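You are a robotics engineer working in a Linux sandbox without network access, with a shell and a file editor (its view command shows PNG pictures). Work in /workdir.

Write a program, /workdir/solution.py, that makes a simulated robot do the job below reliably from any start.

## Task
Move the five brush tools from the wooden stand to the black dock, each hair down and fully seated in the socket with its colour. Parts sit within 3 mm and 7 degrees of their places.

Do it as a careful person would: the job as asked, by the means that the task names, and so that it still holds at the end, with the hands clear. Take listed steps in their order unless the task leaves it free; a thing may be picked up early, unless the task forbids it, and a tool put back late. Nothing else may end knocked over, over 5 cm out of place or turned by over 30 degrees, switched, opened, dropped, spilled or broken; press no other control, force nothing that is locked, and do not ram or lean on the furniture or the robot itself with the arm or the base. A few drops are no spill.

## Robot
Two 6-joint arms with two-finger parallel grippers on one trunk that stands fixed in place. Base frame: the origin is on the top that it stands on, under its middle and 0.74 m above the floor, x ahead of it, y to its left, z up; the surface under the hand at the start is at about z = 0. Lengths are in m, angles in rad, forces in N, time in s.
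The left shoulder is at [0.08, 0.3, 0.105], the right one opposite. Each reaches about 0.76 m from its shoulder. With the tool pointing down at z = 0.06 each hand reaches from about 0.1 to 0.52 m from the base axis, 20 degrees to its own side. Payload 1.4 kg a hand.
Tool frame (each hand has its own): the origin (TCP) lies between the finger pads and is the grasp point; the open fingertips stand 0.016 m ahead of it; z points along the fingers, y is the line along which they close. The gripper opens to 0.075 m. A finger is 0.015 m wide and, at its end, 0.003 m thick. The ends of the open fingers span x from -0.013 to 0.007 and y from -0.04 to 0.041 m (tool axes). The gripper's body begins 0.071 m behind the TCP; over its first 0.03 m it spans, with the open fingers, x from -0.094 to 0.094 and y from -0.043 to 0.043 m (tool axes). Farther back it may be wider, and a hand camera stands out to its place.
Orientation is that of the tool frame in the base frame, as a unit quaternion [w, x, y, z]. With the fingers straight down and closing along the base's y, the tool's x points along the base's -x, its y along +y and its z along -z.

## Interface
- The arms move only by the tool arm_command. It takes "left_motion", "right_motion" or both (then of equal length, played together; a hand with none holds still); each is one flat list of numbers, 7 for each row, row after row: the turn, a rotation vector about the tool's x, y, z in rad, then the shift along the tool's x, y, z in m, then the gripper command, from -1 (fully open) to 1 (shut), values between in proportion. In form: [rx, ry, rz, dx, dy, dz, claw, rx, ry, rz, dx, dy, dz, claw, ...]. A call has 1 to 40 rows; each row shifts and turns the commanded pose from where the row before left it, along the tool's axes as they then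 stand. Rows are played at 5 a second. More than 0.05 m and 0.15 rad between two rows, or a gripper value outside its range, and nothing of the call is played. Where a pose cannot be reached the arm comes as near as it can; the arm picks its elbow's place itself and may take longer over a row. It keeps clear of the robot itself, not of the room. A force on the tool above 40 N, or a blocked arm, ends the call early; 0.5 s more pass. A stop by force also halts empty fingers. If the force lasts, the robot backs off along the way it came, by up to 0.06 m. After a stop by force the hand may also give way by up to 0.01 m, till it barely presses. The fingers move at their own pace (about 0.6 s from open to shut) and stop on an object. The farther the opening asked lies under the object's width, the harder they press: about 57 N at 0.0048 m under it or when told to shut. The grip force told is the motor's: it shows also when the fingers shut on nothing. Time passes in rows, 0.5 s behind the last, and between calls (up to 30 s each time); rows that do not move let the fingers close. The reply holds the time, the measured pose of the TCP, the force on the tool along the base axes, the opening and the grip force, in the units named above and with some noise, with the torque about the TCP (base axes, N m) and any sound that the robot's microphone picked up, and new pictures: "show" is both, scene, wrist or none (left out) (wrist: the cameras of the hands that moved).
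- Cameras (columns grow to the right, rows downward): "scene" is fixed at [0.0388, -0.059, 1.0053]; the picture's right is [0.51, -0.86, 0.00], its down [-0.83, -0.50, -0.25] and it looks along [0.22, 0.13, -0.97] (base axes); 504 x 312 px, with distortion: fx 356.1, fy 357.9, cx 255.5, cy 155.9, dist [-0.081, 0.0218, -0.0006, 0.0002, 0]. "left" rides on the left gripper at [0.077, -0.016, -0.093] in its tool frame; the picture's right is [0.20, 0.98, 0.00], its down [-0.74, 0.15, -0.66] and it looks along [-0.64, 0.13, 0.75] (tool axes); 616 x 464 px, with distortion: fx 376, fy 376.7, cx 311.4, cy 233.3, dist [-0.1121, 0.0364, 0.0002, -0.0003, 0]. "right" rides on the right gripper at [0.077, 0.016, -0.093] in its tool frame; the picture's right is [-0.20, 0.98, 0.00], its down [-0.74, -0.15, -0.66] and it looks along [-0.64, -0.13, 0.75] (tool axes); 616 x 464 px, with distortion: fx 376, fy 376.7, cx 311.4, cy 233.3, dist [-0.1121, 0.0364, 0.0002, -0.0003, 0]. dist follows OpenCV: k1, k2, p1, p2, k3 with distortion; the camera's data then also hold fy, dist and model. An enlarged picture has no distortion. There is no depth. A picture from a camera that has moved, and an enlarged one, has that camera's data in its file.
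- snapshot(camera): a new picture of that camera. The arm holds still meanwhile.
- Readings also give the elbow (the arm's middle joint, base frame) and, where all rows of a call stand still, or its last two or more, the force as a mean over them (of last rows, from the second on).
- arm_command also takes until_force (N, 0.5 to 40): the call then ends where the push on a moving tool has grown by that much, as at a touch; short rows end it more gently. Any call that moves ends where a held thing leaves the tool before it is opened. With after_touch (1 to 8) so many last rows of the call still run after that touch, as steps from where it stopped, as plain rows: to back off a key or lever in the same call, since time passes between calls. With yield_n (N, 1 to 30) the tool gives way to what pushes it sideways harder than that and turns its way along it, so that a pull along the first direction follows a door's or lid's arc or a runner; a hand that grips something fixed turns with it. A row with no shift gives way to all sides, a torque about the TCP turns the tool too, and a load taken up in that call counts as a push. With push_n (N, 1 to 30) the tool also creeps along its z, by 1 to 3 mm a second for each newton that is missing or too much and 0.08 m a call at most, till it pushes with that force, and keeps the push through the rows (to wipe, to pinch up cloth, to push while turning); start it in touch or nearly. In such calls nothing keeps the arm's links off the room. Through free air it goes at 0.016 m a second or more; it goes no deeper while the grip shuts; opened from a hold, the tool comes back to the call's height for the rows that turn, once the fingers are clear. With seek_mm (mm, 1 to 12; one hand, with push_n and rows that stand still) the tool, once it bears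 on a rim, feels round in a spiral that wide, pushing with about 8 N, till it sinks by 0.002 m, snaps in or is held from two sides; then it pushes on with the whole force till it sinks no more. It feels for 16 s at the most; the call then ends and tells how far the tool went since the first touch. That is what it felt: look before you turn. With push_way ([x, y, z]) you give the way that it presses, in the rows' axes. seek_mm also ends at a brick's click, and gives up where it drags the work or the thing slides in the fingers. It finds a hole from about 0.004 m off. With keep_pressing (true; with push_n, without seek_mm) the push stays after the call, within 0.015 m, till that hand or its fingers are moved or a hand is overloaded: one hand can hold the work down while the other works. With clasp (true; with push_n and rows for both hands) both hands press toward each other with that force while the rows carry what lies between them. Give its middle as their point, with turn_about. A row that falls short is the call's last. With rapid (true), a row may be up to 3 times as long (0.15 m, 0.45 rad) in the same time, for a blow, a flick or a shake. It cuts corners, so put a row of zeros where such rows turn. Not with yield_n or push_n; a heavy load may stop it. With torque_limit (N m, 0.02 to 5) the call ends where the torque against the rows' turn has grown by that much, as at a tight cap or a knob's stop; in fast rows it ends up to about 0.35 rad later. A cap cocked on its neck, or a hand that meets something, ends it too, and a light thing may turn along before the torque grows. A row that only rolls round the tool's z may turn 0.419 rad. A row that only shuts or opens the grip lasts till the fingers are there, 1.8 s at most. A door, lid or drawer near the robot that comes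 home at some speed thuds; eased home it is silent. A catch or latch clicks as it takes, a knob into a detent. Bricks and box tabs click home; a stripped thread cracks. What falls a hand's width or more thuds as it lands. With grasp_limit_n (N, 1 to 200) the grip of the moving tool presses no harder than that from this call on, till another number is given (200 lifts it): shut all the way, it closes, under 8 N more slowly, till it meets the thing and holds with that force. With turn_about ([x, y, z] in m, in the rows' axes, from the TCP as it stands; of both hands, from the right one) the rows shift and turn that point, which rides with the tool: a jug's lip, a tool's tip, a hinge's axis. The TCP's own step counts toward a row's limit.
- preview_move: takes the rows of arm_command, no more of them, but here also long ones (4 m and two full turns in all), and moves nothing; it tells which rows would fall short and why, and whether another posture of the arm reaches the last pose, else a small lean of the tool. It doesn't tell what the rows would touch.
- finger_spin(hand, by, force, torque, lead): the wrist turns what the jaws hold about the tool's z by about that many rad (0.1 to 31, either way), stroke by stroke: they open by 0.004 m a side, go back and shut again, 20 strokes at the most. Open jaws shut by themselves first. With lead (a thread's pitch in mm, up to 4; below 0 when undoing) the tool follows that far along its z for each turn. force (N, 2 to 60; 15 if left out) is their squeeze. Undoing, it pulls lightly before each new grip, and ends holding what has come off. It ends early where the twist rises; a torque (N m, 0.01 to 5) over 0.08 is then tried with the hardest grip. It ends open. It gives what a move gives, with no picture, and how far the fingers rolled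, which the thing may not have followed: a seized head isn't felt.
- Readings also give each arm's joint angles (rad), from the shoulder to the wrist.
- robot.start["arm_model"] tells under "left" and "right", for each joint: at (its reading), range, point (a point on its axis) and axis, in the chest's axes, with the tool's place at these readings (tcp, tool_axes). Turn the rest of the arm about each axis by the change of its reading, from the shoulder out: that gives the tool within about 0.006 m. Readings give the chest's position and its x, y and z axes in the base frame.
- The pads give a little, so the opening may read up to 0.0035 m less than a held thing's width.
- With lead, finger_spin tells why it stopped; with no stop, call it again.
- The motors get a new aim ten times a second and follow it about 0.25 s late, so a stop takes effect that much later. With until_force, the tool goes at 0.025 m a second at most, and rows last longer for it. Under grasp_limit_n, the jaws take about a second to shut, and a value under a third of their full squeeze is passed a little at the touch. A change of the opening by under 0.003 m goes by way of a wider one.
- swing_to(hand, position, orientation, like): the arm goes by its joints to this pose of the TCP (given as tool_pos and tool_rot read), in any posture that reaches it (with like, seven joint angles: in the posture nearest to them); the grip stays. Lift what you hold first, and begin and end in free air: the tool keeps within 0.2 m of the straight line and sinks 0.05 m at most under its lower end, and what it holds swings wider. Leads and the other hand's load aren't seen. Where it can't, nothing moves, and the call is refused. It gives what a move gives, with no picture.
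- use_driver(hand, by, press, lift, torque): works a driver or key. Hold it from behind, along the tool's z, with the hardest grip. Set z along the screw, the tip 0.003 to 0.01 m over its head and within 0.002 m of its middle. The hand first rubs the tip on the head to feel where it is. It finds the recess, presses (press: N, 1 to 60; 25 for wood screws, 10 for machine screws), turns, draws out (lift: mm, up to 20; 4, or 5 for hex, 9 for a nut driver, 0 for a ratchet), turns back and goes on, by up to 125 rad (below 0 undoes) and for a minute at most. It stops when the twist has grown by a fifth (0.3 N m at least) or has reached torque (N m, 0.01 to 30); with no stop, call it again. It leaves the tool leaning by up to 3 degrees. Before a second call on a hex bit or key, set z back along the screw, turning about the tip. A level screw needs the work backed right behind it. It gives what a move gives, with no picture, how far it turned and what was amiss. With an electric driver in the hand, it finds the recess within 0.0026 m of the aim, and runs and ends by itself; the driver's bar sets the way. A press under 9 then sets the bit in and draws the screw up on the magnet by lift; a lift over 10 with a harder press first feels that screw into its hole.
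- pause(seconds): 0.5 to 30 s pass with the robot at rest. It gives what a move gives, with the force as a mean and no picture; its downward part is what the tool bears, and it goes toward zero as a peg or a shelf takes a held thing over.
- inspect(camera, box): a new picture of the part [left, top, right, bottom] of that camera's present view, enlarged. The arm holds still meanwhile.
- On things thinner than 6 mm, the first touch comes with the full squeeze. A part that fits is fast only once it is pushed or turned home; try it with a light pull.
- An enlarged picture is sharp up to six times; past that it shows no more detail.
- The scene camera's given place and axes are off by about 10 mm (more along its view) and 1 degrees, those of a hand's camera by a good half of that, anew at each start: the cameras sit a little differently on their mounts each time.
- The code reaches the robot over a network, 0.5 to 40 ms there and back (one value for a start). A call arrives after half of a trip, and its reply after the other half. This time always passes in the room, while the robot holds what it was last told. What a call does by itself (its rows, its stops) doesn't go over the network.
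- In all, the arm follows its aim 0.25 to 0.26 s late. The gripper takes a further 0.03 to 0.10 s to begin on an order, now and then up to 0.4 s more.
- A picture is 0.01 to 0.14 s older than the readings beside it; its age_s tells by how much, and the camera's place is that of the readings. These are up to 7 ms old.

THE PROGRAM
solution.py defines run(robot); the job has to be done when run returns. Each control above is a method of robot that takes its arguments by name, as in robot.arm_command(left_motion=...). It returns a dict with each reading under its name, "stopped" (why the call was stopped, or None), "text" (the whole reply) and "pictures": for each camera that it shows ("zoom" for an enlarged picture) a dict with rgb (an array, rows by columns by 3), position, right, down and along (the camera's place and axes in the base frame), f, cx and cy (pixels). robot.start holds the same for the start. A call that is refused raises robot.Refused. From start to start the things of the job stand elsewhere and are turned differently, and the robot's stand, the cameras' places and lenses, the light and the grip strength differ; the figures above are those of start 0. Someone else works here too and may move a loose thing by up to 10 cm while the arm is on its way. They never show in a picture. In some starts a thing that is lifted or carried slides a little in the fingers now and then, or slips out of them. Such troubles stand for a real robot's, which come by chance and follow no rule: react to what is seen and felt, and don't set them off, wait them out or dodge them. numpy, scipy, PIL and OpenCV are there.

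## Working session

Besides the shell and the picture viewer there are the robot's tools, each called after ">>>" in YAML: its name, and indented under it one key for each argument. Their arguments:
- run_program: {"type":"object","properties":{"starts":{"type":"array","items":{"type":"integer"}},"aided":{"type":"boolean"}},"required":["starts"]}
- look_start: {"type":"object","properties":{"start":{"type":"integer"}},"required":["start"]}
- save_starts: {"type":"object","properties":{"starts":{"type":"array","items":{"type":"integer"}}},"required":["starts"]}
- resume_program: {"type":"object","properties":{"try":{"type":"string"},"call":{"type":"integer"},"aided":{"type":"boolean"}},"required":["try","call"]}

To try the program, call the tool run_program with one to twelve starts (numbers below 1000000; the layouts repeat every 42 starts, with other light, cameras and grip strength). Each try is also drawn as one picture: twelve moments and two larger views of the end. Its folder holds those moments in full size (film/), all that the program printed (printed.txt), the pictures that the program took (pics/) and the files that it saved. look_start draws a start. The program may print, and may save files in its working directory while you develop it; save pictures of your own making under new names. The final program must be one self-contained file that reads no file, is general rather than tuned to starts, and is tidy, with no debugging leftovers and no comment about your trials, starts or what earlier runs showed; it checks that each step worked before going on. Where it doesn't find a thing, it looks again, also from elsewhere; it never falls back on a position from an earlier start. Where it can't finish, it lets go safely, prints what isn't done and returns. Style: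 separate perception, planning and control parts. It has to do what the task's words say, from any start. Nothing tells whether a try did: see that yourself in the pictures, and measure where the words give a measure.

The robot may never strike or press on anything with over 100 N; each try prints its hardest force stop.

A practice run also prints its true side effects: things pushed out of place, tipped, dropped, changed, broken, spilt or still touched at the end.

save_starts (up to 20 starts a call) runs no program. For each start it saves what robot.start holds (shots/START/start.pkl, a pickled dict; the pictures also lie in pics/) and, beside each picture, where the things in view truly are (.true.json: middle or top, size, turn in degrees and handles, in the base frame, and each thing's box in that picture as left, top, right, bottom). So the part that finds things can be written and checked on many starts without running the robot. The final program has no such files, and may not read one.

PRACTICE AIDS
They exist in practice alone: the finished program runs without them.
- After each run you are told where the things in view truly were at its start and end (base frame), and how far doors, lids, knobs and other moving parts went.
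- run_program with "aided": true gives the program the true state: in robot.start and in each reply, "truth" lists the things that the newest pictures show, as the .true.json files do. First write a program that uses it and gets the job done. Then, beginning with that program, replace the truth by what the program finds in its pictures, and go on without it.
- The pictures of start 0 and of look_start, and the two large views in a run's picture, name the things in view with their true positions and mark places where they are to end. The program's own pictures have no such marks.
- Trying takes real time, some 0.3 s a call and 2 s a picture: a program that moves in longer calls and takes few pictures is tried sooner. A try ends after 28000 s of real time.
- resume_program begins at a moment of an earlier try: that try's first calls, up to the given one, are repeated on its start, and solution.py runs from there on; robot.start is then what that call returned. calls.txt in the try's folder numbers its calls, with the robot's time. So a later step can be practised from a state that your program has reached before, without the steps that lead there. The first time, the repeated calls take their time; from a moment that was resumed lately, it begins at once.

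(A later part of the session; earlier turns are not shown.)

```bash
cd /workdir; cat src/j_job.py
```

```text
# ---------------------------------------------------------------- control: the job

MOST_STEPS = 80
MOST_SETBACKS = 10  # in a row
MOST_EFFORTS = 15  # to recover one brush
PATIENCE = 5  # efforts after which the other brushes go first; a fruitless search counts as many


class Job:
    """Takes the brushes one by one to their sockets, planning anew after every move and every setback."""

    def __init__(self, robot):
        self.arms = {side: Arm(robot, side) for side in MOUNTS}
        self.world = World({side: arm.kinematics for side, arm in self.arms.items()})
        self.lookout = Lookout(self.arms, self.world)
        self.barred, self.stance = [], None
        self.efforts = dict.fromkeys(COLOURS, 0)
        self.setbacks, self.checked = 0, False

    def planner(self):
        return Planner(self.world, {side: arm.mount for side, arm in self.arms.items()}, self.barred)

    def grasp(self, arm, colour, block, grip):
        """Lowers the open fingers around a block and shuts them on it."""
        arm.approach(over_seat(arm.kinematics, block, grip, 0.0), 0.001)
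        self.world.unproven.add(colour)
        arm.take_hold(colour, block, grip_width(grip_across(grip)))
        del self.world.seats[colour]

    def come_to(self, arm, colour, grip):
        """Brings the open hand close over a brush in its seat. Returns the brush's pose as seen from there."""
        seat = self.world.seats[colour]
        self.stance = seat[:2], arm.side, grip_across(grip)
        arm.set_opening(grip_width(grip_across(grip)) + 2 * GRIP_ROOM)
        arm.travel(before_seat(arm.kinematics, self.world.seat_pose(seat), grip, 0.06))
        block = self.lookout.sight_block(arm, colour)
        height = min(0.08, arm.pose[2, 3] - TOP - GRIP_HEIGHT)
        above, around = (over_seat(arm.kinematics, block, grip, step) for step in (height, 0.025))
        arm.follow([above])
        arm.approach(around, 0.002)
        return self.lookout.sight_block(arm, colour)

    def over(self, arm, seat, height, shift=(0, 0)):
        """The tool's pose for the brush in the hand over a seat, or shifted from there along the seat's axes."""
        pose = over_seat(arm.kinematics, self.world.seat_pose(seat) @ frame(place=(*shift, 0)), inverse(arm.load), height)
        if pose is None:
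            raise Setback(f"the {seat.fixture} is out of reach")
        return pose

    def thread(self, arm, seat):
        """Brings the brush's hair and shaft down through the opening. Where they meet the rim, it tries beside."""
        neighbours = self.world.boxes(seat.fixture)
        arm.travel(before_seat(arm.kinematics, self.world.seat_pose(seat), inverse(arm.load), HOVER + 0.004, neighbours))
        for shift in ((0, 0), (0, 0), (0, 0.003), (0, -0.003), (0.005, 0), (-0.005, 0)):
            self.lookout.sight(arm, seat.fixture)
            arm.rise(HOVER - 0.003)
            way = [self.over(arm, seat, height, share * np.array(shift))
                   for height, share in ((HOVER - 0.003, 1), (0.06, 1), (0.045, 1), (0.03, 0), (ENTRY, 0))]
            arm.follow(way[:1])
            arm.settle(way[0], arm.tip, 0.0015)
            if arm.feel_along(way[1:]):
                return
            arm.rise(HOVER)
        raise Setback(f"the {arm.colour} brush does not find the opening")

    def push_home(self, arm, seat):
        """Lowers the tenon into the opening. Where it meets the rim, it tries a little ahead and behind."""
        for shift in (0, 0, 0.0025, -0.0025, 0):
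            if arm.height < ENTRY - 0.003:
                arm.rise(ENTRY + 0.002)
            self.lookout.sight(arm, seat.fixture)
            pose = self.over(arm, seat, ENTRY)
            arm.settle(shifted(pose, shift * heading_of(pose)), moved(arm.load, (0, 0, -TENON[2])))
            arm.play(straight(arm.command, raised(arm.command, -ENTRY - 0.002), 0.004), until_force=TOUCH)
            if arm.height < 0.002:
                break
            if arm.height > ENTRY:
                raise Setback("something is in the hand's way")

    def leave_seated(self, arm, seat):
        """Pushes the brush home, lets go and looks at it; if it stands askew, it is gripped and seated again."""
        colour = arm.colour
        for _ in range(3):
            self.push_home(arm, seat)
            grip, self.world.seats[colour] = inverse(arm.load), seat
            arm.let_go(arm.opening + 2 * GRIP_ROOM)
            arm.rise(0.03)
            block = self.lookout.sight_block(arm, colour)
            if colour not in self.world.unproven:
                return
            self.grasp(arm, colour, block, grip)
        raise Setback(f"the {colour} brush does not stay seated")

    def place(self, arm, seat):
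        self.stance = seat[:2], arm.side, grip_across(inverse(arm.load))
        self.thread(arm, seat)
        self.leave_seated(arm, seat)

    def carry(self, move):
        self.checked, arm = False, self.lookout.take(move.side)
        self.grasp(arm, move.colour, self.come_to(arm, move.colour, move.grip), move.grip)
        arm.rise(HOVER)
        self.place(arm, move.target)

    def prove(self, colour, planner):
        """Looks closely at a brush that has got into its socket unseen, and seats it anew if it needs that."""
        self.efforts[colour] += 3
        if move := planner.visit(colour):
            arm = self.lookout.take(move.side)
            block = self.come_to(arm, colour, move.grip)
            if colour in self.world.unproven:
                self.grasp(arm, colour, block, move.grip)
                self.leave_seated(arm, move.target)

    def gather(self, arm, colour, hold, way_out):
        """Picks up a brush that lies about. If its head is hidden, the fingers are given more room."""
        brush, seen = self.world.loose[colour], False
        arm.travel(backed(brush @ hold.grip, APPROACH))
        for distance in (0.035, 0.0):
            sighted = self.lookout.sight_loose(arm, colour, brush)
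            if sighted is not None:
                brush, seen = sighted, True
            arm.set_opening(hold.width + (2 if seen else 4) * GRIP_ROOM)
            arm.approach(backed(brush @ hold.grip, distance), 0.0015)
        arm.take_hold(colour, brush, hold.width)
        del self.world.loose[colour]
        if not arm.feel_along(straight(arm.pose, shifted(arm.pose, way_out)), TUG):
            raise Setback(f"the {colour} brush is caught on something")
        arm.retreat()

    def recover(self, colour, planner):
        """Searches for a brush that is in no seat and picks it up, if a hand can get at it."""
        self.efforts[colour] += 1
        self.world.unproven.add(colour)
        if self.lookout.find_loose(colour):
            rescue, brush = Rescue(planner, colour), self.world.loose[colour]
            for side, hold in rescue.choices(brush, self.efforts[colour]):
                arm = self.lookout.take(side)
                arm.work_fingers(hold.width + 3 * GRIP_ROOM)
                if arm.can_come(brush @ hold.grip, APPROACH):
                    self.checked, self.stance = False, rescue.stance(side, hold)
                    self.gather(arm, colour, hold, rescue.way_out(brush, hold))
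                    return
        self.efforts[colour] += PATIENCE

    def lay_down(self, arm, planner):
        """Lays the brush in the hand on a clear part of the table."""
        brush = Rescue(planner, arm.colour).clearing(arm.side, Hold("as held", inverse(arm.load), arm.opening, 0.0))
        if brush is None:
            raise Setback(f"there is no room for the {arm.colour} brush")
        pose = raised(brush @ inverse(arm.load), -0.006)
        if not arm.head_for(pose) and arm.pose[2, 3] > pose[2, 3] + 0.01:
            if math.dist(arm.pose[:2, 3], pose[:2, 3]) > 0.04:
                raise Setback("something is in the hand's way")
            arm.feel_along(straight(arm.pose, pose))
        self.world.loose[arm.colour] = brush
        arm.let_go(arm.opening + 3 * GRIP_ROOM)
        arm.retreat()

    def set_down(self, arm, planner):
        """Puts the brush in the hand into the best seat that its grip allows, else or after many setbacks on the table."""
        seat = planner.refuge(arm.colour, arm.side, inverse(arm.load), -0.01)[1]
        if seat is None or self.setbacks >= MOST_SETBACKS / 2:
            self.lay_down(arm, planner)
        else:
            self.place(arm, seat)

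    def step(self):
        """Does what is next to do. Returns False if nothing is left that can be done."""
        for fixture in sorted(self.lookout.unsure, reverse=True):
            self.lookout.survey(fixture)
        planner = self.planner()
        holding = [side for side, arm in self.arms.items() if arm.load is not None]
        hopeful = [colour for colour in COLOURS if self.efforts[colour] < MOST_EFFORTS]
        lost = [colour for colour in hopeful if colour in self.lookout.missing()]
        fallen = [colour for colour in lost if colour in self.world.loose and self.efforts[colour] < PATIENCE]
        doubtful = [colour for colour in hopeful if colour in self.world.unproven and self.world.is_home(colour)]
        if holding:
            self.set_down(self.lookout.take(holding[0]), planner)
        elif fallen:
            self.recover(fallen[0], planner)
        elif move := planner.next_move():
            self.carry(move)
        elif not self.checked:
            self.checked = True
            self.lookout.unsure.update(("dock", "stand") if self.lookout.missing() else ("dock",))
        elif lost:
            self.recover(lost[0], planner)
        elif doubtful:
            self.prove(doubtful[0], planner)
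        else:
            return False
        return True

    def take_back(self, setback):
        """Notes a setback and takes the hands up and out of whatever they are at."""
        print(f"Trying again: {setback}")
        self.barred.append(self.stance)
        if isinstance(setback, Slip):
            self.world.loose[setback.colour] = frame(place=(*setback.place[:2], 0))
        if isinstance(setback, (Slip, Bump)):
            self.lookout.unsure.update(("dock", "stand"))
        for arm in self.arms.values():
            with contextlib.suppress(Setback):
                arm.retreat()

    def finish(self):
        """Empties the hands, takes them clear and tells how far the job got."""
        for side, arm in self.arms.items():
            with contextlib.suppress(Setback):
                if arm.load is not None:
                    self.lay_down(self.lookout.take(side), self.planner())
        for arm in self.arms.values():
            with contextlib.suppress(Setback):
                arm.park()
        left = [colour for colour in COLOURS if colour in self.world.unproven or not self.world.is_home(colour)]
        print(f"Not seated in the dock: {', '.join(left)}" if left else "All five brushes are seated in their sockets.")

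    def work(self):
        for _ in range(MOST_STEPS):
            try:
                if self.setbacks == MOST_SETBACKS or not self.step():
                    break
                self.setbacks = 0
            except Setback as setback:
                self.setbacks += 1
                self.take_back(setback)
        self.finish()


def run(robot):
    Job(robot).work()
```

```bash
cd /workdir; cat src/h_arm.py src/f_rescue.py
```

```text
# ---------------------------------------------------------------- control: one arm

TOUCH = 15.0  # the force at which a gentle move ends
TUG = 30.0  # the same when the hand draws back


class Setback(Exception):
    """A step did not work out, so the world has to be looked at and planned for anew."""


class Bump(Setback):
    """A quick move was stopped, so the arm may have shifted something."""


class Slip(Setback):
    """A brush has left the fingers at some place."""

    def __init__(self, colour, place):
        super().__init__(f"the {colour} brush has slipped out of the fingers")
        self.colour, self.place = colour, place


class Arm:
    """Moves one arm. Its methods take and give true poses, as far as the cameras have told them."""

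    def __init__(self, robot, side):
        self.robot, self.side, self.reply = robot, side, robot.start
        self.kinematics = Kinematics(robot.start["arm_model"][side], np.array(robot.start["chest position"]))
        self.mount, self.mount_share = MOUNTS[side], 0.0
        self.gains = colour_gains(robot.start["pictures"][side]["rgb"])
        self.command, self.claw = self.read_pose, -1.0
        self.correction = np.eye(4)
        self.colour = self.load = None  # the brush in the hand, and its pose in tool axes
        self.span = 0.0  # the opening with which it was taken
        self.parked = False

    def reading(self, name):
        return self.reply[f"{self.side}_{name}"]

    @property
    def read_pose(self):
        w, x, y, z = self.reading("tool_rot")
        return frame(Rotation.from_quat([x, y, z, w]).as_matrix(), self.reading("tool_pos"))

    @property
    def joints(self):
        return self.kinematics.solve(self.read_pose)

    @property
    def pose(self):
        return self.correction @ self.kinematics.true_pose(self.joints)

    @property
    def opening(self):
        return self.reading("opening")

    @property
    def tip(self):
        """The point of the hand or its brush that reaches farthest down, in tool axes."""
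        return FINGERTIPS if self.load is None else moved(self.load, (0, 0, -BRUSH_DROP))

    @property
    def height(self):
        """How high the block in the hand is over the fixtures."""
        return (self.pose @ self.load)[2, 3] - TOP

    def spheres(self):
        """Middles (tool axes) and radii of spheres that cover the hand and its brush: the head if it hangs, else all of it."""
        middles, radii = hand_spheres(self.mount, max(self.opening, FULL_OPENING * (1 - self.claw) / 2))
        if self.load is None:
            return middles, radii
        radius = 0.03 if can_seat(inverse(self.load)) else 0.07
        return np.vstack([middles, moved(self.load, BLOCK_MIDDLE)]), np.append(radii, radius)

    def aim(self, pose):
        """The command that brings the tool to a true pose; at the end of the arm's reach it leans a little."""
        if pose is not None:
            pose = inverse(self.correction) @ pose
            pose = self.kinematics.within_reach(pose, pose[:3, 3], 0.045, 0.012)
        if pose is None:
            raise Setback("a pose is out of reach")
        return self.kinematics.pose_at(self.kinematics.joints_for(pose))

    def motion(self, commands):
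        """The argument that makes rows of up to 40 commands."""
        steps = map(offset, [self.command, *commands], commands)
        return {f"{self.side}_motion": [float(value) for step in steps for value in (*step, self.claw)]}

    def send(self, commands, **options):
        """Plays up to 40 commands. Returns why the arm stopped early, or None."""
        try:
            self.reply = self.robot.arm_command(**self.motion(commands), **options)
        except self.robot.Refused as refusal:
            return str(refusal)
        self.command = commands[-1]
        return self.reply["stopped"] or ("the arm cannot go that way" if "out of reach" in self.reply["text"] else None)

    def lags(self, distance, angle):
        return np.greater(gap(self.command, self.read_pose), (distance, angle)).any()

    def play(self, commands, **options):
        """Plays the commands, and eases off if something holds the arm up. Returns why it stopped early, or None."""
        self.parked, stopped = False, None
        while commands and not stopped:
            stopped, commands = self.send(commands[:40], **options), commands[40:]
            if not stopped and self.lags(0.02, 0.13):
                self.send(straight(self.command, self.read_pose)[:40])
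                stopped = "the arm is held up"
        if stopped:
            self.command = self.read_pose
        if self.load is not None and self.opening < 0.75 * self.span:
            slip = Slip(self.colour, self.pose[:3, 3])
            self.let_go(self.span)
            raise slip
        return stopped

    def commands(self, poses):
        """Commands, close enough together to be rows, that lead through true poses."""
        commands = [self.command]
        for pose in poses:
            commands += by_joints(self.kinematics, commands[-1], self.aim(pose))
        return commands[1:]

    def follow(self, poses):
        stopped = self.play(self.commands(poses))
        if stopped:
            raise Bump(stopped)

    def feel_along(self, poses, force=TOUCH):
        """Goes gently through the poses until it touches something. Returns whether it went all the way."""
        return not self.play(self.commands(poses), until_force=force)

    def way_to(self, pose):
        """Poses that lead to a pose over all things."""
        start, self.correction = self.pose, np.eye(4)
        self.aim(pose)
        return air_way(self.kinematics, start, pose, self.tip, *self.spheres())

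    def can_come(self, pose, distance):
        """Whether the robot would let the hand come up to a pose along its fingers, from that far away."""
        try:
            way = self.way_to(backed(pose, distance)) + [backed(pose, step) for step in np.linspace(distance / 2, -0.002, 7)]
            return "fall short" not in self.robot.preview_move(**self.motion([self.aim(step) for step in way]))["text"]
        except (Setback, self.robot.Refused):
            return False

    def head_for(self, pose):
        """Goes to the pose by a way over all things, gently where that comes low. Returns whether nothing was touched."""
        way, (middles, radii) = self.way_to(pose), self.spheres()
        lowest = [min(moved(step, self.tip)[2], (moved(step, middles)[:, 2] - radii).min()) for step in way]
        high = next((index for index, height in enumerate(lowest) if height < TOP + 0.008), len(way))
        self.follow(way[:high])
        return self.feel_along(way[high:])

    def travel(self, pose):
        if not self.head_for(pose):
            raise Setback("something is in the hand's way")
        if self.lags(0.008, 0.05):
            self.command = self.read_pose

    def way_up(self, height):
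        """Poses that lead straight up until the brush in the hand, or one that it might hold, is so high over the fixtures."""
        brush = frame(place=self.pose[:3, 3] - (0, 0, GRIP_HEIGHT)) if self.load is None else self.pose @ self.load
        grip, now = inverse(brush) @ self.pose, brush[2, 3] - TOP
        heights = np.linspace(now, height, 3 + int((height - now) / 0.015))[1:] if now < height - 0.002 else ()
        poses = (over_seat(self.kinematics, raised(brush, -now), grip, step) for step in heights)
        return list(itertools.takewhile(lambda pose: pose is not None, poses))

    def rise(self, height):
        self.follow(self.way_up(height))

    def retreat(self):
        """Goes gently up and out of whatever the hand is at; where that way is barred, back along its fingers first."""
        height = 0.06 if self.load is None else HOVER
        if not self.feel_along(self.way_up(height), TUG):
            self.feel_along(straight(self.pose, backed(self.pose, 0.05)), TUG)
            self.feel_along(self.way_up(height), TUG)

    def settle(self, pose, point=(0, 0, 0), tolerance=0.0007):
        """Works off what friction leaves between the tool and the pose, judged at a point in tool axes."""
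        aim = self.aim(pose)
        for _ in range(5):
            miss = (moved(self.pose, point) - moved(pose, point)) * (1, 1, 0.5)
            if np.linalg.norm(miss) < tolerance and gap(self.pose, pose)[1] < 0.015 or self.lags(0.011, 0.08):
                return
            if self.play(straight(self.command, nudged(self.command, 0.7 * offset(self.read_pose, aim)))):
                return

    def approach(self, pose, tolerance):
        """Goes gently straight to the pose and makes sure that it has got there."""
        free_lag = gap(self.command, self.read_pose)[0]
        if self.feel_along(straight(self.pose, pose)):
            self.settle(pose, tolerance=tolerance)
        if self.lags(max(0.007, free_lag + 0.004), 0.05):
            self.play(straight(self.command, self.read_pose))
        if gap(self.pose, pose)[0] > 0.006:
            raise Setback("something is in the hand's way")

    def set_opening(self, opening):
        """Sets the opening for the moves to come."""
        self.claw = float(np.clip(1 - 2 * opening / FULL_OPENING, -1, 1))

    def work_fingers(self, opening):
        self.set_opening(opening)
        self.play([self.command] * 3)

    def take_hold(self, colour, brush, most):
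        """Shuts the fingers on a brush, which is at most so wide between them."""
        grip = inverse(brush) @ self.pose
        load, across = inverse(grip), grip_across(grip)
        axes, width = (np.eye(3)[1 - across], grip_width(across)) if on_block(grip) else ((1, 1, 0), SHAFT)
        self.work_fingers(0)
        if not width - 0.004 < self.opening < most + 0.002:
            self.work_fingers(max(most, self.opening) + 2 * GRIP_ROOM)
            raise Setback(f"the {colour} brush is not in the fingers")
        self.colour, self.span = colour, self.opening
        self.load = squared(load, grip[:3, 1] * axes) if self.opening < width + 0.002 else load

    def let_go(self, opening):
        """Stops pressing on whatever the hand touches and opens the fingers."""
        self.colour = self.load = None
        self.play([self.read_pose])
        self.work_fingers(opening)

    def park(self):
        if not self.parked:
            self.travel(park_pose(self.kinematics))
            self.parked = True

    def view(self):
        """A picture in tool axes that tells what the fingers and their brush hide."""
        view = hand_picture(self.robot.start["pictures"][self.side], np.eye(4), self.mount, self.opening)
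        for box in () if self.load is None else brush_shape(self.colour).placed(self.load).boxes:
            view.hide(box.corners())
        return view

    def picture(self):
        data = self.robot.snapshot(camera=self.side)["pictures"][self.side]
        data = {**data, "rgb": data["rgb"] * self.gains}
        if self.opening > FULL_OPENING - 0.002 and self.mount_share < 0.93:
            fit = locate_mount(data, MOUNTS[self.side], self.opening)
            if fit.share > self.mount_share:
                self.mount, self.mount_share = fit.pose, fit.share
        return hand_picture(data, self.pose, self.mount, self.opening)
# ---------------------------------------------------------------- planning: brushes that lie about

APPROACH = 0.08
SPINE = np.linspace((0, 0, -BRUSH_DROP), (0, 0, KNOB_TOP), 12)
DETOUR_COST = 2.5
MOST_CHOICES = 60
BODY_BAND = 0.022  # so far inside its boxes the robot may still let a hand come
CLEAR_TO = 0.32  # the table is free of other things than the fixtures up to this x

# A way to take hold of a loose brush: the tool in the brush's frame, and the width between the pads.
Hold = namedtuple("Hold", "kind grip width cost")


def loose_holds():
    """Holds on the block, which may be shallow or out of square, and on the ferrule from any side."""
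    for heading, tilt, roll in itertools.product(np.radians(np.arange(0, 360, 15)), np.radians(np.arange(-130, 131, 10)),
                                                 np.radians(np.arange(-40, 41, 20))):
        askew, hand = abs(wrapped(heading, math.pi / 2)), hand_pose((0, 0, 0), heading, tilt) @ upright((0, 0, 0), roll)
        if askew < 0.3:
            for kind, back, cost in (("deep", 0.009, 0.0), ("shallow", 0.017, 0.6)):
                width = np.abs(hand[:3, 1]) @ BLOCK
                yield Hold(kind, backed(shifted(hand, BLOCK_MIDDLE), back), width, cost + 2 * askew + 4 * abs(roll))
        for drop, cost in ((0.031, 0.7), (0.041, 1.7)) if abs(math.cos(tilt)) < 0.6 else ():
            grip, width = backed(raised(hand, -drop), 0.008), SHAFT + 0.02 * abs(roll)
            fingers = np.vstack([np.linspace(*finger_corners(side, width)[:2], 12) for side in (-1, 1)])
            if all(box.distance(moved(grip, fingers)).min() > 0.005 for box in head_shape("any").boxes):
                yield Hold("ferrule", grip, width, cost + 4 * abs(roll))


def lying_poses(slope):
    """A brush that rests on the table with its middle over the origin, on each of its sides and turned all ways."""
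    for quarter, yaw in itertools.product(range(4), np.radians(np.arange(0, 360, 30))):
        rot = Rotation.from_euler("zyz", (quarter * math.pi / 2, math.pi / 2 - slope, yaw)).as_matrix()
        x, y, _ = -rot @ SPINE.mean(axis=0)
        yield frame(rot, (x, y, max(BLOCK[quarter % 2] / 2, SHAFT / 2 + BRUSH_DROP * math.sin(slope))))


class Rescue:
    """Plans how a loose brush gets into a seat: at once, or after it is laid down where it is easier to take."""

    def __init__(self, planner, colour):
        self.planner, self.world, self.colour = planner, planner.world, colour
        self.solids, self.robot = self.world.solids() + self.world.loose_boxes(colour), self.world.robot_boxes()
        self.holds = list(itertools.product(planner.mounts, loose_holds()))
        self.seating = [(side, hold) for side, hold in self.holds if hold.cost < 0.01 and can_seat(hold.grip)]
        self.hands, self.refuges = {}, {}

    def stance(self, side, hold):
        """What the holds that would fail in the same way have in common."""
        return self.colour, side, hold.kind, round(tilt_of(hold.grip) / 0.6)

    def access(self, side, brush, hold):
        """What it costs to bring the open hand around a brush and away again."""
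        kinematics, tool = self.world.kinematics[side], brush @ hold.grip
        if tool[2, 2] > -0.3:
            return np.inf
        way = [backed(tool, share * APPROACH) for share in (0, 0.5, 1)]
        margin = min(kinematics.margin(pose) for pose in way)
        if margin < 0.04:
            return np.inf
        if (side, hold.width) not in self.hands:
            self.hands[side, hold.width] = hand_spheres(self.planner.mounts[side], hold.width + 2 * GRIP_ROOM)
        middles, radii = self.hands[side, hold.width]
        middles = np.array([[*moved(pose, middles), kinematics.lean_motor(pose)] for pose in way])
        radii = np.append(radii, 0.05)
        room = min((box.distance(middles) - radii).min() for box in self.solids)
        body = np.min([box.distance(middles) - radii for box in self.robot], axis=(0, 1))
        if room < -0.005 or body.min() < -BODY_BAND or body[0] < -0.005 or (TABLE.distance(middles) < radii).any():
            return np.inf
        beyond = (middles[..., 0] + radii - 0.35 * middles[..., 2]).max() - max(CLEAR_TO, brush[0, 3])
        across = -tool[1, 3] * np.sign(kinematics.base[1])
        excesses = np.maximum((0.16 - margin, beyond, -body.min(), tool[2, 2] + 0.5, across - 0.28), 0)
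        cost = excesses @ (2, 40, 400, 20, 100) + 2.0 * ramp(room, 0.012, -0.005) ** 2
        return cost + hold.cost + (1 + tool[2, 2]) + 1.5 * self.planner.barred.count(self.stance(side, hold))

    def direct(self, brush):
        """Cost, side and hold of the best way to take a brush and seat it with that same hold."""
        options = [(np.inf, None, None)]
        for index, (side, hold) in enumerate(self.seating):
            cost = self.access(side, brush, hold)
            if cost < np.inf:
                if index not in self.refuges:
                    self.refuges[index] = self.planner.refuge(self.colour, side, hold.grip, 0.06)[0]
                options.append((cost + self.refuges[index], side, hold))
        return min(options, key=lambda option: option[0])

    def choices(self, brush, effort):
        """The sides and holds to take a loose brush with, best first. Laying it down costs more with every effort."""
        options = [(effort * DETOUR_COST + self.access(side, brush, hold), side, hold) for side, hold in self.holds]
        options = sorted([self.direct(brush), *options], key=lambda option: option[0])[:MOST_CHOICES]
        return [(side, hold) for cost, side, hold in options if cost < np.inf]

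    def is_clear(self, brush):
        return all(box.distance(moved(brush, SPINE)).min() > 0.04 for box in self.solids + self.robot)

    def clearing(self, side, hold):
        """The pose in which to lay a held brush on the open table so that it is best taken again, or None."""
        places = list(itertools.product(np.linspace(0.1, 0.3, 6), np.linspace(-0.4, 0.36, 20)))
        for height, slope in itertools.product((0.003, 0.01, 0.04), (0.0, 0.4, 0.8)):
            lying = [shifted(brush, (x, y, height)) for brush in lying_poses(slope) for x, y in places]
            costs = [(self.access(side, brush, hold), brush) for brush in lying]
            options = [(cost + min(10.0, self.direct(brush)[0]), brush) for cost, brush in costs
                       if cost < np.inf and self.is_clear(brush)]
            if options:
                return min(options, key=lambda option: option[0])[1]
        return None

    def way_out(self, brush, hold):
        """The shift along its own shaft that draws a brush out of a hole or out from under a fixture."""
        way = brush[:3, 2] * (-1 if hold.kind == "ferrule" else 1)
        way[2] = max(way[2], 0.02)
        for distance in np.arange(0, 0.085, 0.01):
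            if all(box.distance(moved(brush, SPINE) + distance * way).min() > 0 for box in self.solids[:2]):
                break
        return distance * way
```

```bash
cd /workdir; cat src/i_lookout.py src/d_lost.py; sed -n '1,400p' runs/059_start5045/dbg.txt | tail -120
```

```text
# ---------------------------------------------------------------- control: looking

OTHER = {"left": "right", "right": "left", "stand": "dock", "dock": "stand"}
LEAST_SCORE = 0.2
SURE_FIXTURE = 0.56
SURE_BLOCK = 0.4
LEAST_EDGES = 40
FAR_SLID = (0.013, 0.3)  # a shift or turn in the fingers that calls for a new plan
LIKELY_LOOSE = 0.94
SURE_LOOSE = 1.02
MOST_EXAMINED = 12


class Lookout:
    """Points the hands' cameras at things and keeps the world up to date."""

    def __init__(self, arms, world):
        self.arms, self.world = arms, world
        self.unsure = {"dock", "stand"}

    def take(self, side):
        """The arm of that side, with the other one out of its way."""
        self.arms[OTHER[side]].park()
        return self.arms[side]

    def missing(self):
        held = [arm.colour for arm in self.arms.values()]
        return [colour for colour in COLOURS if colour not in self.world.seats and colour not in held]

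    def look_at(self, side, points, choice, others=()):
        """A picture of the points from the best viewpoint, or from one of the next best; None if there is none."""
        arm = self.arms[side]
        pose = next(itertools.islice(viewpoints(arm.kinematics, arm.view(), points, arm.tip, others), choice, None), None)
        if pose is None:
            return None
        if arm.load is None:
            arm.set_opening(FULL_OPENING)
        self.take(side).travel(pose)
        return arm.picture()

    def obstacles(self, arm, fixture):
        """What may hide parts of a fixture from a hand's camera."""
        held = [] if arm.load is None else brush_shape(arm.colour).placed(arm.pose @ arm.load).boxes
        return held + self.world.boxes(OTHER[fixture]) + self.world.loose_boxes()

    def take_in(self, arm, picture, fixture, fit):
        """Updates the world and the arm's pose by a sighting, and moves the picture's camera to match."""
        tool = self.world.take_in(arm.side, arm.joints, fixture, inverse(arm.pose) @ fit.pose)
        arm.correction = tool @ inverse(arm.pose) @ arm.correction
        picture.pose = tool @ arm.mount

    def sight(self, arm, fixture):
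        """Looks at a fixture whose place is about known, and at the brush in the hand."""
        picture, world = arm.picture(), self.world
        if arm.load is not None:
            before = arm.pose @ arm.load
            brush = locate_held(picture, arm.colour, arm.pose, before, world.boxes(fixture))
            arm.load = inverse(arm.pose) @ brush
            if np.greater(gap(before, brush), FAR_SLID).any():
                raise Setback(f"the {arm.colour} brush has slid far in the fingers")
        shape, guess, others = world.shape(fixture), world.pose(fixture), self.obstacles(arm, fixture)
        if len(expected_edges(picture, shape.placed(guess), others).points) < LEAST_EDGES:
            return picture
        fit = locate_fixture(picture, shape, guess, others, world.doubt(arm.side, arm.joints, fixture), arm.pose)
        if not is_sure(fit, SURE_FIXTURE):
            self.unsure.add(fixture)
            raise Setback(f"the {fixture} is not where it was")
        self.take_in(arm, picture, fixture, fit)
        return picture

    def sight_block(self, arm, colour):
        """The pose of a brush that the hand is close to and that should be in its seat."""
        world, seat = self.world, self.world.seats[colour]
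        doubt = ASKEW if colour in world.unproven else SEATED
        picture = self.sight(arm, seat.fixture)
        fit = locate_block(picture, colour, world.seat_pose(seat), world.boxes(seat.fixture, colour), doubt)
        if not is_sure(fit, SURE_BLOCK):
            self.unsure.add(seat.fixture)
            raise Setback(f"the {colour} brush is not where it was")
        if seat.fixture == "stand":
            world.seats[colour] = seat._replace(yaw=yaw_of(inverse(world.pose("stand")) @ fit.pose))
        if fit.pose[2, 3] - TOP < 0.002 and lean_of(fit.pose) < 0.06:
            world.unproven.discard(colour)
        return fit.pose

    def search(self, picture, fixture):
        """Where on the table a picture shows the fixture, or None."""
        if picture is None:
            return None
        if fixture in self.world.found:
            yaws = yaw_of(self.world.pose(fixture)) + np.radians(np.arange(-80, 80, 2))
        else:
            yaws = np.radians(np.arange(-180, 180 if fixture == "stand" else 0, 2))
        score, pose = search_table(picture, self.world.shape(fixture), yaws)
        return pose if score > LEAST_SCORE else None

    def clues(self, fixture):
        """Places where the fixture may be: where it was, then where views over the whole table show it.

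        Each comes with whether it is exact, as the known place of the screwed-down dock is.
        """
        sides = ["left", "right"]
        if fixture in self.world.found:
            yield self.world.pose(fixture), fixture == "dock"
        elif OTHER[fixture] in self.world.found and self.world.pose(OTHER[fixture])[1, 3] > 0:
            sides.reverse()
        for choice, side in itertools.product(range(3), sides):
            pose = self.search(self.look_at(side, half_table(self.arms[side].kinematics), choice), fixture)
            if pose is not None:
                yield pose, False

    def survey(self, fixture):
        """Finds a fixture and the brushes in it. A brush that shows from no side counts as missing."""
        world = self.world
        colours = world.colours_in(fixture) + self.missing()
        expected = set(colours if fixture == "stand" else world.colours_in(fixture))
        for guess, exact in self.clues(fixture):
            readings = []
            for choice in range(3):
                side = "left" if guess[1, 3] > 0 else "right"
                picture = self.look_at(side, fixture_points(fixture, guess), choice)
                guess = guess if exact else self.search(picture, fixture)
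                if picture is None or guess is None:
                    break
                blocks = self.read(self.arms[side], picture, fixture, guess, colours)
                readings += [] if blocks is None else [blocks]
                if readings and expected <= set().union(*readings):
                    break
            if readings:
                world.seats = {colour: seat for colour, seat in world.seats.items() if seat.fixture != fixture}
                world.seats.update({colour: Seat(fixture, *place) for blocks in readings for colour, place in blocks.items()})
                world.loose = {colour: pose for colour, pose in world.loose.items() if colour not in world.seats}
                self.unsure.discard(fixture)
                return
        raise Setback(f"the {fixture} is not to be found")

    def read(self, arm, picture, fixture, guess, colours):
        """Takes in the fixture that a picture shows near the guess. Returns its brushes, or None if it is unclear."""
        world, others = self.world, self.obstacles(arm, fixture)
        pose, labels = locate_fixture(picture, world.shape(fixture), guess, others).pose, world.labels
        if fixture == "dock" and fixture not in world.found:
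            labels = read_labels(picture, pose, others)
            if labels is None:
                return None
        bare = stand_shape() if fixture == "stand" else dock_shape(labels)
        fit, blocks = read_fixture(picture, fixture, bare, pose, colours, others)
        if not is_sure(fit, SURE_FIXTURE):
            return None
        world.labels = labels
        if fixture not in world.found:
            world.put(fixture, fit.pose)
        self.take_in(arm, picture, fixture, fit)
        return blocks

    def patches(self, colour, points, choice):
        """Looks at the points, and gives the score, brush pose and patch of all that may be the brush, best first."""
        others = self.world.boxes("stand") + self.world.boxes("dock")
        picture = self.look_at("left" if points[:, 1].mean() > 0 else "right", points, choice, others)
        patches = [patch for version in (() if picture is None else lightings(picture, colour))
                   for patch in patches_in(version, colour, self.world.label_boxes(colour), others)]
        return sorted(((*fit_brush([patch]), patch) for patch in patches), key=lambda option: -option[0])

    def examine(self, colour, first, place):
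        """The pose of the brush that a patch belongs to, told by looks from other sides; None if it is no brush."""
        patches, score, pose = [first], 0.0, None
        for look in looks_around(place, 0.04):
            patches += [patch for own, _, patch in self.patches(colour, *look) if own > 0.85 and may_be_one([*patches, patch])][:1]
            if len(patches) > 1:
                score, pose = fit_brush(patches)
            if len(patches) > 2 and score > SURE_LOOSE:
                break
        return pose if score > (SURE_LOOSE if len(patches) < 3 else LIKELY_LOOSE) else None

    def find_loose(self, colour):
        """Searches the table for a brush, beginning where it was last. Returns whether it was found."""
        start, examined = self.world.loose.get(colour, self.world.pose("stand"))[:3, 3], []
        for look in looks_over_table(start):
            for score, guess, patch in self.patches(colour, *look):
                place = moved(guess, HEAD_MIDDLE)
                if score > LIKELY_LOOSE and len(examined) < MOST_EXAMINED and all(patch.miss(old) > 0.025 for old in examined):
                    examined.append(place)
                    pose = self.examine(colour, patch, place)
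                    if pose is not None:
                        self.world.loose[colour] = pose
                        return True
        return False

    def sight_loose(self, arm, colour, guess):
        """The pose of a loose brush that the hand is close to; None if its head is hidden from here."""
        picture, others = arm.picture(), self.world.boxes("stand") + self.world.boxes("dock")
        if len(expected_edges(picture, head_shape(colour).placed(guess), others).points) < LEAST_EDGES / 2:
            return None
        fit = locate_loose(picture, colour, guess, others)
        if not is_sure(fit, SURE_BLOCK):
            raise Setback(f"the {colour} brush does not lie where it seemed to")
        return fit.pose
# ---------------------------------------------------------------- perception: finding a loose brush

HEAD_MIDDLE = np.array([0, 0, 0.014])


class Patch:
    """A patch of one colour in a picture, which may be the head of a brush."""

    HEAD = [Box(None, 2 * box.half, box.pose[:3, 3], 0.001) for box in head_shape("any").boxes]

    def __init__(self, picture, mask, others):
        self.picture, self.others = picture, others
        left, top, width, height = cv2.boundingRect(np.uint8(mask))
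        middle, side = np.array([left + width / 2, top + height / 2]), 0.75 * max(width, height)
        pixels = middle + side * np.array(list(itertools.product(np.linspace(-1, 1, 22), repeat=2)))
        pixels = pixels[picture.shows(pixels)]
        self.rays, self.filled = picture.rays(pixels), sampled(np.float32(mask), pixels[None])[0]
        self.ray = picture.rays(np.argwhere(mask).mean(axis=0)[None, ::-1])[0]
        self.depths = np.min([box.entry(picture.eye, picture.eye + self.rays) for box in others], axis=0)

    def at_height(self, heights):
        return self.picture.eye + np.multiply.outer((heights - self.picture.eye[2]) / self.ray[2], self.ray)

    def miss(self, point):
        """How far the patch's ray passes from a point."""
        return np.linalg.norm(np.cross(point - self.picture.eye, self.ray))

    def head_entry(self, rots, middles, points):
        eyes, points = ((places - middles[:, None]) @ rots + HEAD_MIDDLE for places in (self.picture.eye, points))
        return np.minimum(*(box.entry(eyes, points) for box in self.HEAD))

    def thin_parts(self, rots, middles):
        """How clearly the shaft and the knob of each brush stand out where they are not hidden."""
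        eye = self.picture.eye
        heights = np.r_[np.linspace(-0.05, -0.018, 6), 0.037, 0.039] - HEAD_MIDDLE[2]
        points = middles[:, None] + heights[:, None] * rots[:, None, :, 2]
        across = np.cross(rots[:, :, 2], middles - eye)[:, None]
        across = across / np.linalg.norm(across, axis=2, keepdims=True) * np.where(heights > 0, KNOB * 1.3, SHAFT)[:, None]
        on, left, right = (sampled(self.picture.rgb, self.picture.project(points + side * across)) for side in (0, -1, 1))
        contrast = np.minimum(np.linalg.norm(on - left, axis=2), np.linalg.norm(on - right, axis=2))
        entry = np.min([self.head_entry(rots, middles, points), *(box.entry(eye, points) for box in self.others)], axis=0)
        shown = self.picture.shows(self.picture.project(points)) & (entry > 1)
        return np.where(shown, ramp(contrast, 0.03, 0.15), 0.35).mean(axis=1)

    def scores(self, rots, middles):
        """How well brushes that are turned so and have their heads about there explain the patch."""
        eye = self.picture.eye
        covered = self.head_entry(rots, middles, eye + self.rays) < self.depths
        shifts = np.average(self.rays, 0, self.filled) - covered @ self.rays / np.maximum(covered.sum(axis=1, keepdims=True), 1)
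        shifts = np.clip(shifts * np.linalg.norm(middles - eye, axis=1, keepdims=True), -0.008, 0.008)
        covered = self.head_entry(rots, middles + shifts, eye + self.rays) < self.depths
        overlap = covered @ self.filled / np.maximum(covered, self.filled).sum(axis=1)
        return overlap + 0.2 * self.thin_parts(rots, middles + shifts) - (shifts ** 2).sum(axis=1) / 0.03 ** 2


def crossing(patches):
    """The point that lies nearest to the rays of all patches."""
    across = [np.eye(3) - np.outer(patch.ray, patch.ray) for patch in patches]
    return np.linalg.solve(sum(across), sum(part @ patch.picture.eye for part, patch in zip(across, patches)))


def may_be_one(patches):
    """Whether patches seen from different sides may show the same thing on or over the table."""
    if np.ptp([patch.ray for patch in patches], axis=0).max() < 0.15:
        return False
    point = crossing(patches)
    return -0.01 < point[2] < 0.17 and all(patch.miss(point) < 0.012 for patch in patches)


def oddness(rots, middles):
    """What speaks against poses of a brush: hair in the table, a slant on it, or hair up on a fixture."""
    slopes, heights = rots[:, 2, 2], middles[:, 2]
    sunk = np.maximum((BRUSH_DROP + HEAD_MIDDLE[2]) * slopes - heights - 0.005, 0)
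    return 10 * sunk + 0.04 * ramp(np.abs(slopes), 0.03, 0.2) * (heights < 0.035) + 0.1 * ramp(slopes, -0.1, -0.4) * (heights > 0.05)


def laid_flat(brush, sight):
    """The brush lying flat on the table or a fixture if it nearly does, which may shift it along the line of sight."""
    axis, middle = np.abs(brush[2, :2]).argmax(), moved(brush, BLOCK_MIDDLE)
    up, height = brush[:3, axis] * np.sign(brush[2, axis]), wrapped(middle[2] - BLOCK[axis] / 2, TOP)
    if up[2] < 0.96 or abs(height) > 0.02:
        return brush
    return shifted(turned(brush, Rotation.align_vectors([(0, 0, 1)], [up])[0].as_rotvec(), middle), -sight * height / sight[2])


def fit_brush(patches):
    """The score and the pose of the brush that best explains patches seen from one side or from several."""
    random, rots = np.random.default_rng(0), Rotation.random(1500, 0).as_matrix()
    middles = np.tile(crossing(patches), (1500, 1)) if patches[1:] else patches[0].at_height(np.linspace(0.014, 0.13, 1500))
    for share in (1.0, 0.7, 0.5, 0.3, 0.15, 0.1):
        scores = np.mean([patch.scores(rots, middles) for patch in patches], axis=0) - oddness(rots, middles)
        best = np.argsort(-scores)[:round(50 * share)].repeat(round(9 / share))
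        pose = frame(rots[best[0]], middles[best[0]] - rots[best[0]] @ HEAD_MIDDLE)
        steps = random.normal(size=(len(best), 6)) * np.repeat((0.15, 0.003), 3) * share
        rots, middles = Rotation.from_rotvec(steps[:, :3]).as_matrix() @ rots[best], middles[best] + steps[:, 3:]
    return scores.max(), laid_flat(pose, sum(patch.ray for patch in patches))


def opened(mask):
    """The mask without its specks and slivers."""
    return cv2.morphologyEx(np.uint8(mask), cv2.MORPH_OPEN, np.ones((3, 3)))


def lightings(picture, colour):
    """The picture as it is and, for the white brush, as if that lay in the shade."""
    return [picture, picture.in_shade()] if colour == "white" else [picture]


def patches_in(picture, colour, labels, others):
    """The patches of a colour that have about the size of a brush's head. Labels are boxes to pass over."""
    _, parts = cv2.connectedComponents(opened(picture.maps[colour] > 0.5))
    picture = picture.copy()
    for box in labels:
        picture.hide(box.corners())
    parts *= opened((parts > 0) & (picture.hidden == 0))
    patches = []
    for index in np.flatnonzero(np.bincount(parts.ravel())[1:] > 150) + 1:
        patch = Patch(picture, parts == index, others)
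        distance = (picture.eye[2] - BLOCK[1] / 2) / max(1e-3, -patch.ray[2])
        if distance < 0.7 and 0.022 < math.sqrt((parts == index).sum()) * distance / picture.focal[0] < 0.12:
            patches.append(patch)
    return patches


def locate_loose(picture, colour, guess, others):
    """A loose brush close to the camera. One that lies flat has little room to be tilted or raised."""
    tilt, height = (0.03, 0.003) if abs(guess[2, 2]) < 0.04 else (0.12, 0.008)
    doubt = covariance_of(tilt, tilt, 0.1, 0.007, 0.007, height)
    shape, pivot = head_shape(colour), frame(place=moved(guess, BLOCK_MIDDLE))
    fits = [locate_fixture(version, shape, guess, others, doubt, pivot) for version in lightings(picture, colour)]
    return max(fits, key=lambda fit: fit.share)
[129 855] LOOK_AT left 2
[130 864]     play r 12 z 0.2527 lag [-0.1 -0.  -0.1  1.9 -0.8  2.7] [0.8, 0.2, -0.4] 0.0745 
[130 864]     play r 0 z 0.2527 lag [-0.1 -0.  -0.1  1.9 -0.8  2.7] [0.8, 0.2, -0.4] 0.0745 {'until_force': 15.0}
[131 868]     play l 21 z 0.1926 lag [ 0.1 -0.1  0.   1.   1.   0.9] [1.0, 0.2, 0.7] 0.0751 
[131 868]     play l 0 z 0.1926 lag [ 0.1 -0.1  0.   1.   1.   0.9] [1.0, 0.2, 0.7] 0.0751 {'until_force': 15.0}
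[132 868]   spot 1 0.98 ([0.391, 0.213, 0.088], 'axis', [0.41, 0.51, 0.76], 'xz 0.33')
[132 868]   spot 1 0.97 ([0.291, -0.169, 0.056], 'axis', [0.43, 0.89, 0.12], 'xz -0.20')
[132 868] EXAMINE white
[132 868] LOOK_AT left 0
[133 878]     play l 28 z 0.2377 lag [ 0.1  0.2  0.1 -1.1  1.3 -1.3] [0.4, -0.1, -0.3] 0.0751 
[133 878]     play l 0 z 0.2377 lag [ 0.1  0.2  0.1 -1.1  1.3 -1.3] [0.4, -0.1, -0.3] 0.0751 {'until_force': 15.0}
[134 878] LOOK_AT left 1
[136 892]     play l 42 z 0.2279 lag [-0.3 -0.5 -0.4  0.8 -1.3 -0.9] [0.6, -0.8, 1.2] 0.0751 
[136 892]     play l 0 z 0.2279 lag [-0.3 -0.5 -0.4  0.8 -1.3 -0.9] [0.6, -0.8, 1.2] 0.0751 {'until_force': 15.0}
[137 892] LOOK_AT left 2
[138 899]     play l 28 z 0.2895 lag [-0.  -0.   0.   1.2  0.9 -0.8] [0.6, 0.4, 0.5] 0.0751 
[138 899]     play l 0 z 0.2895 lag [-0.  -0.   0.   1.2  0.9 -0.8] [0.6, 0.4, 0.5] 0.0751 {'until_force': 15.0}
[139 899] EXAMINE white
[139 899] LOOK_AT right 0
[140 904]     play l 11 z 0.2471 lag [ 0.4  0.  -0.1  1.8 -1.9 -2.9] [-0.7, 0.2, 0.2] 0.0751 
[140 904]     play l 0 z 0.2471 lag [ 0.4  0.  -0.1  1.8 -1.9 -2.9] [-0.7, 0.2, 0.2] 0.0751 {'until_force': 15.0}
[141 906]     play r 10 z 0.2019 lag [-0.2 -0.1 -0.6  1.2 -2.2  0.8] [-0.1, -0.2, -1.3] 0.0745 
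[141 906]     play r 0 z 0.2019 lag [-0.2 -0.1 -0.6  1.2 -2.2  0.8] [-0.1, -0.2, -1.3] 0.0745 {'until_force': 15.0}
[142 906]   spot 1 0.95 ([0.29, -0.258, 0.046], 'axis', [0.57, -0.19, -0.8], 'xz 0.16')
[142 906]   spot 2 0.84 ([0.302, -0.278, 0.018], 'axis', [0.63, 0.77, -0.0], 'xz 1.00')
[142 906] LOOK_AT right 1
[144 923]     play r 48 z 0.2432 lag [-0.2  0.   0.1 -0.1  0.3  1.1] [0.1, 0.2, 0.2] 0.0745 
[144 923]     play r 0 z 0.2432 lag [-0.2  0.   0.1 -0.1  0.3  1.1] [0.1, 0.2, 0.2] 0.0745 {'until_force': 15.0}
[145 923]   spot 2 0.84 ([0.302, -0.278, 0.018], 'axis', [0.63, 0.77, -0.0], 'xz 1.00')
[145 923] LOOK_AT right 2
[146 931]     play r 26 z 0.2298 lag [ 0.2  0.4 -0.4  1.  -0.6  0.6] [0.6, 0.6, -0.2] 0.0745 
[146 931]     play r 0 z 0.2298 lag [ 0.2  0.4 -0.4  1.  -0.6  0.6] [0.6, 0.6, -0.2] 0.0745 {'until_force': 15.0}
[147 931]   spot 1 0.92 ([0.399, -0.23, 0.054], 'axis', [0.68, -0.2, -0.71], 'xz 0.12')
[147 931]   spot 1 1.10 ([0.296, -0.251, 0.058], 'axis', [0.47, -0.17, -0.86], 'xz 0.50')
[147 931]   spot 1 0.95 ([0.405, -0.23, 0.049], 'axis', [0.69, -0.34, -0.64], 'xz -0.05')
[147 931]   spot 3 0.90 ([0.303, -0.276, 0.018], 'axis', [0.62, 0.78, -0.0], 'xz 1.00')
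[147 931] LOOK_AT left 2
[148 940]     play r 15 z 0.2519 lag [-0.3 -0.  -0.   1.3 -1.3  1.9] [-0.1, 0.4, 0.4] 0.0745 
[148 940]     play r 0 z 0.2519 lag [-0.3 -0.  -0.   1.3 -1.3  1.9] [-0.1, 0.4, 0.4] 0.0745 {'until_force': 15.0}
[149 945]     play l 26 z 0.2053 lag [ 0.   0.  -0.4 -1.1 -0.9  0. ] [-0.2, 0.5, -1.0] 0.0751 
[149 945]     play l 0 z 0.2053 lag [ 0.   0.  -0.4 -1.1 -0.9  0. ] [-0.2, 0.5, -1.0] 0.0751 {'until_force': 15.0}
[150 945] LOOK_AT left 2
[152 956]     play l 44 z 0.1876 lag [-0.  -0.1  0.3  0.5 -0.4 -0.5] [0.5, -0.6, -0.5] 0.0751 
[152 956]     play l 0 z 0.1876 lag [-0.  -0.1  0.3  0.5 -0.4 -0.5] [0.5, -0.6, -0.5] 0.0751 {'until_force': 15.0}
[153 956]   spot 1 1.07 ([-0.071, 0.209, 0.039], 'axis', [-0.93, -0.36, 0.05], 'xz -0.50')
[153 956]   spot 1 1.09 ([0.105, 0.282, 0.033], 'axis', [-0.31, -0.88, 0.37], 'xz -0.82')
[153 956]   spot 1 1.05 ([-0.068, 0.226, 0.051], 'axis', [0.9, -0.43, -0.02], 'xz 0.58')
[153 956] LOOK_AT left 2
[154 965]     play l 17 z 0.3346 lag [ 0.1  0.4 -0.4  0.3 -0.2 -0.1] [1.0, 0.8, -0.9] 0.0751 
[154 965]     play l 0 z 0.3346 lag [ 0.1  0.4 -0.4  0.3 -0.2 -0.1] [1.0, 0.8, -0.9] 0.0751 {'until_force': 15.0}
[155 965]   spot 1 0.93 ([0.215, 0.502, 0.13], 'axis', [-0.88, 0.47, 0.07], 'xz -0.96')
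[155 965] FOUND False False [([0.3, -0.287, 0.022], 90, 61.0)]
[155 965] MOVE ('blue', 'right', 1, 20, 'dock', 3)
[155 965] CARRY
[156 970]     play l 10 z 0.2497 lag [ 0.4  0.2 -0.5  0.8 -0.7 -0.3] [-0.9, -0.4, -1.5] 0.0751 
[156 970]     play l 0 z 0.2497 lag [ 0.4  0.2 -0.5  0.8 -0.7 -0.3] [-0.9, -0.4, -1.5] 0.0751 {'until_force': 15.0}
[156 970] COME_TO blue
[157 978]     play r 36 z 0.1648 lag [ 0.3  0.3  0.   0.9 -1.2  0.8] [-0.7, -0.9, -1.3] 0.0476 
[157 978]     play r 0 z 0.1648 lag [ 0.3  0.3  0.   0.9 -1.2  0.8] [-0.7, -0.9, -1.3] 0.0476 {'until_force': 15.0}
[157 978] SIGHT_BLOCK blue
[157 978] SIGHT stand
[158 978]   fixture 0.99 209 [ -1.5   0.5   1.4   0.5 -11.9   3.9]
[158 978]   block blue 0.98 38 [ 0.   0.  -1.1  0.1 -0.1 -0.1]
[159 979]     play r 2 z 0.1645 lag [ 0.   0.2 -0.1 -1.8  0.5  2.7] [-0.8, -1.7, -1.7] 0.0476 
[160 981]     play r 2 z 0.1307 lag [-0.   0.3  0.1 -0.5  0.   1.8] [0.4, 1.5, -0.3] 0.0476 {'until_force': 15.0}
[160 981]   settled [-0.5  0.1  1.8] 0.3
[160 981] SIGHT_BLOCK blue
[160 981] SIGHT stand
[161 981]   fixture 0.99 194 [-0.3  0.2 -0.3 -0.1  1.4  0.6]
[161 981]   block blue 0.93 65 [ 0.   0.   0.6  0.1 -0.1  0. ]
[161 981] GRASP blue
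[162 982]     play r 2 z 0.1066 lag [-0.   0.4  0.1  1.2 -0.5  2.5] [1.5, 2.0, -0.1] 0.0476 {'until_force': 15.0}
[163 983]     play r 1 z 0.1035 lag [-0.3  0.3 -0.1  1.6 -0.5  1.3] [0.0, 0.9, 0.4] 0.0476 
[163 983]   settled [ 0.7 -0.1 -0.5] 0.3
[164 984]     play r 3 z 0.1038 lag [-0.1  0.2 -0.3  1.1 -0.2  1.6] [0.4, -0.1, -0.8] 0.035 
[165 986]     play r 7 z 0.1806 lag [-0.   0.1 -0.4  1.7 -0.   1.6] [-0.8, -2.2, -1.7] 0.035 
[165 986] PLACE
[165 986] THREAD
[166 993]     play r 30 z 0.1850 lag [-0.2 -0.3 -0.4  2.9 -1.   2.1] [0.5, -1.2, 0.4] 0.035 
[166 993]     play r 0 z 0.1850 lag [-0.2 -0.3 -0.4  2.9 -1.   2.1] [0.5, -1.2, 0.4] 0.035 {'until_force': 15.0}
[166 993] SIGHT dock
[167 993]   held [-0.3 -4.4 -0.1  1.6 -0.7  5.2] lean 4.7 [([0.274, -0.348, 0.149], 6)]
[167 993]   fixture 0.98 347 [-0.1 -0.3  0.2  1.6 -0.5 -1.4]
[167 993]     play r 0 z 0.1860 lag [-0.2 -0.3 -0.4  2.9 -1.   2.1] [0.5, -1.2, 0.4] 0.035 
[168 994]     play r 2 z 0.1836 lag [-0.2 -0.3 -0.3  5.2 -0.1  2.2] [-1.4, -0.1, -1.2] 0.035 
[169 995]     play r 1 z 0.1807 lag [-0.4 -0.1 -0.4  4.6  0.1  0.8] [1.4, 0.0, -0.5] 0.035 
[169 995]   settled [ 0.9  0.4 -0.7] 0.3
[170 998]     play r 4 z 0.1286 lag [-0.2 -0.  -0.2  4.  -1.1  2.7] [-0.4, -0.1, 0.1] 0.035 {'until_force': 15.0}
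[170 998] LEAVE_SEATED
[170 998] PUSH_HOME
[170 998] SIGHT dock
[171 998]   held [-0.   0.7  0.3 -0.7 -0.7  0.8] lean 0.8 [([0.329, -0.348, 0.092], 1)]
[171 998]   fixture 0.98 380 [-0.1  0.  -0.1  0.4 -0.5 -0.5]
[172 999]     play r 1 z 0.1262 lag [-0.2  0.3 -0.2  4.2 -1.6  1.6] [0.1, -1.3, 0.1] 0.035 
[173 1000]     play r 1 z 0.1264 lag [-0.1  0.3 -0.3  3.3 -0.8  1.6] [0.2, -0.1, -0.1] 0.035 
[173 1000]   settled [-0.5  0.4 -0.1] 0.2
[174 1001]     play r 5 z 0.1084 lag [ 0.1 -0.4 -0.6  4.1 -0.7  2.7] [0.8, -0.4, 8.2] 0.035 {'until_force': 15.0}
[175 1002]     play r 1 z 0.1093 lag [ 0.2  0.2 -0.1  1.4  0.   0.8] [-1.4, -0.6, -0.9] 0.035 
[176 1003]     play r 3 z 0.1102 lag [-0.1 -0.   0.1  1.7 -0.3  1.8] [0.0, 0.6, -0.4] 0.0469 
[177 1004]     play r 3 z 0.1362 lag [ 0.1 -0.1 -0.   3.2 -0.4  2.3] [-1.3, -0.4, -0.3] 0.0469 
[177 1004] SIGHT_BLOCK blue
[177 1004] SIGHT dock
[178 1004]   fixture 0.97 419 [-0.1 -0.1 -0.2 -0.   0.2  0.2]
[178 1004]   block blue 0.90 60 [ 0.   0.   0.3 -0.1  0.4 -0.2]
[178 1004] MOVE None
[178 1004] SURVEY stand
[178 1004] LOOK_AT left 0
[179 1010]     play r 10 z 0.2500 lag [-0.2 -0.2 -0.5  1.1 -1.3  0.1] [0.0, 0.1, 0.1] 0.0469 
[179 1010]     play r 0 z 0.2500 lag [-0.2 -0.2 -0.5  1.1 -1.3  0.1] [0.0, 0.1, 0.1] 0.0469 {'until_force': 15.0}
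[180 1014]     play l 21 z 0.2665 lag [ 0.   0.   0.3  2.3  1.7 -0.3] [0.8, -0.3, 0.7] 0.0751 
[180 1014]     play l 0 z 0.2665 lag [ 0.   0.   0.3  2.3  1.7 -0.3] [0.8, -0.3, 0.7] 0.0751 {'until_force': 15.0}
[181 1014]   table 0.86 [0.226, 0.067] -100
[181 1014]   fixture 1.00 186 [-0.  -0.3 -0.1 -2.8  2.5 -0.4]
[181 1014]   blocks {}
[181 1014]   fixture 1.00 186 [-0.1 -0.1 -0.  -0.1  0.  -0. ]
[181 1014]   blocks {}
[181 1014]   fixture 1.00 186 [-0. -0. -0. -0.  0.  0.]
[181 1014]   blocks {}
[181 1014]   fixture 1.00 186 [-0. -0. -0.  0.  0.  0.]
[181 1014] LOOK_AT left 1
```

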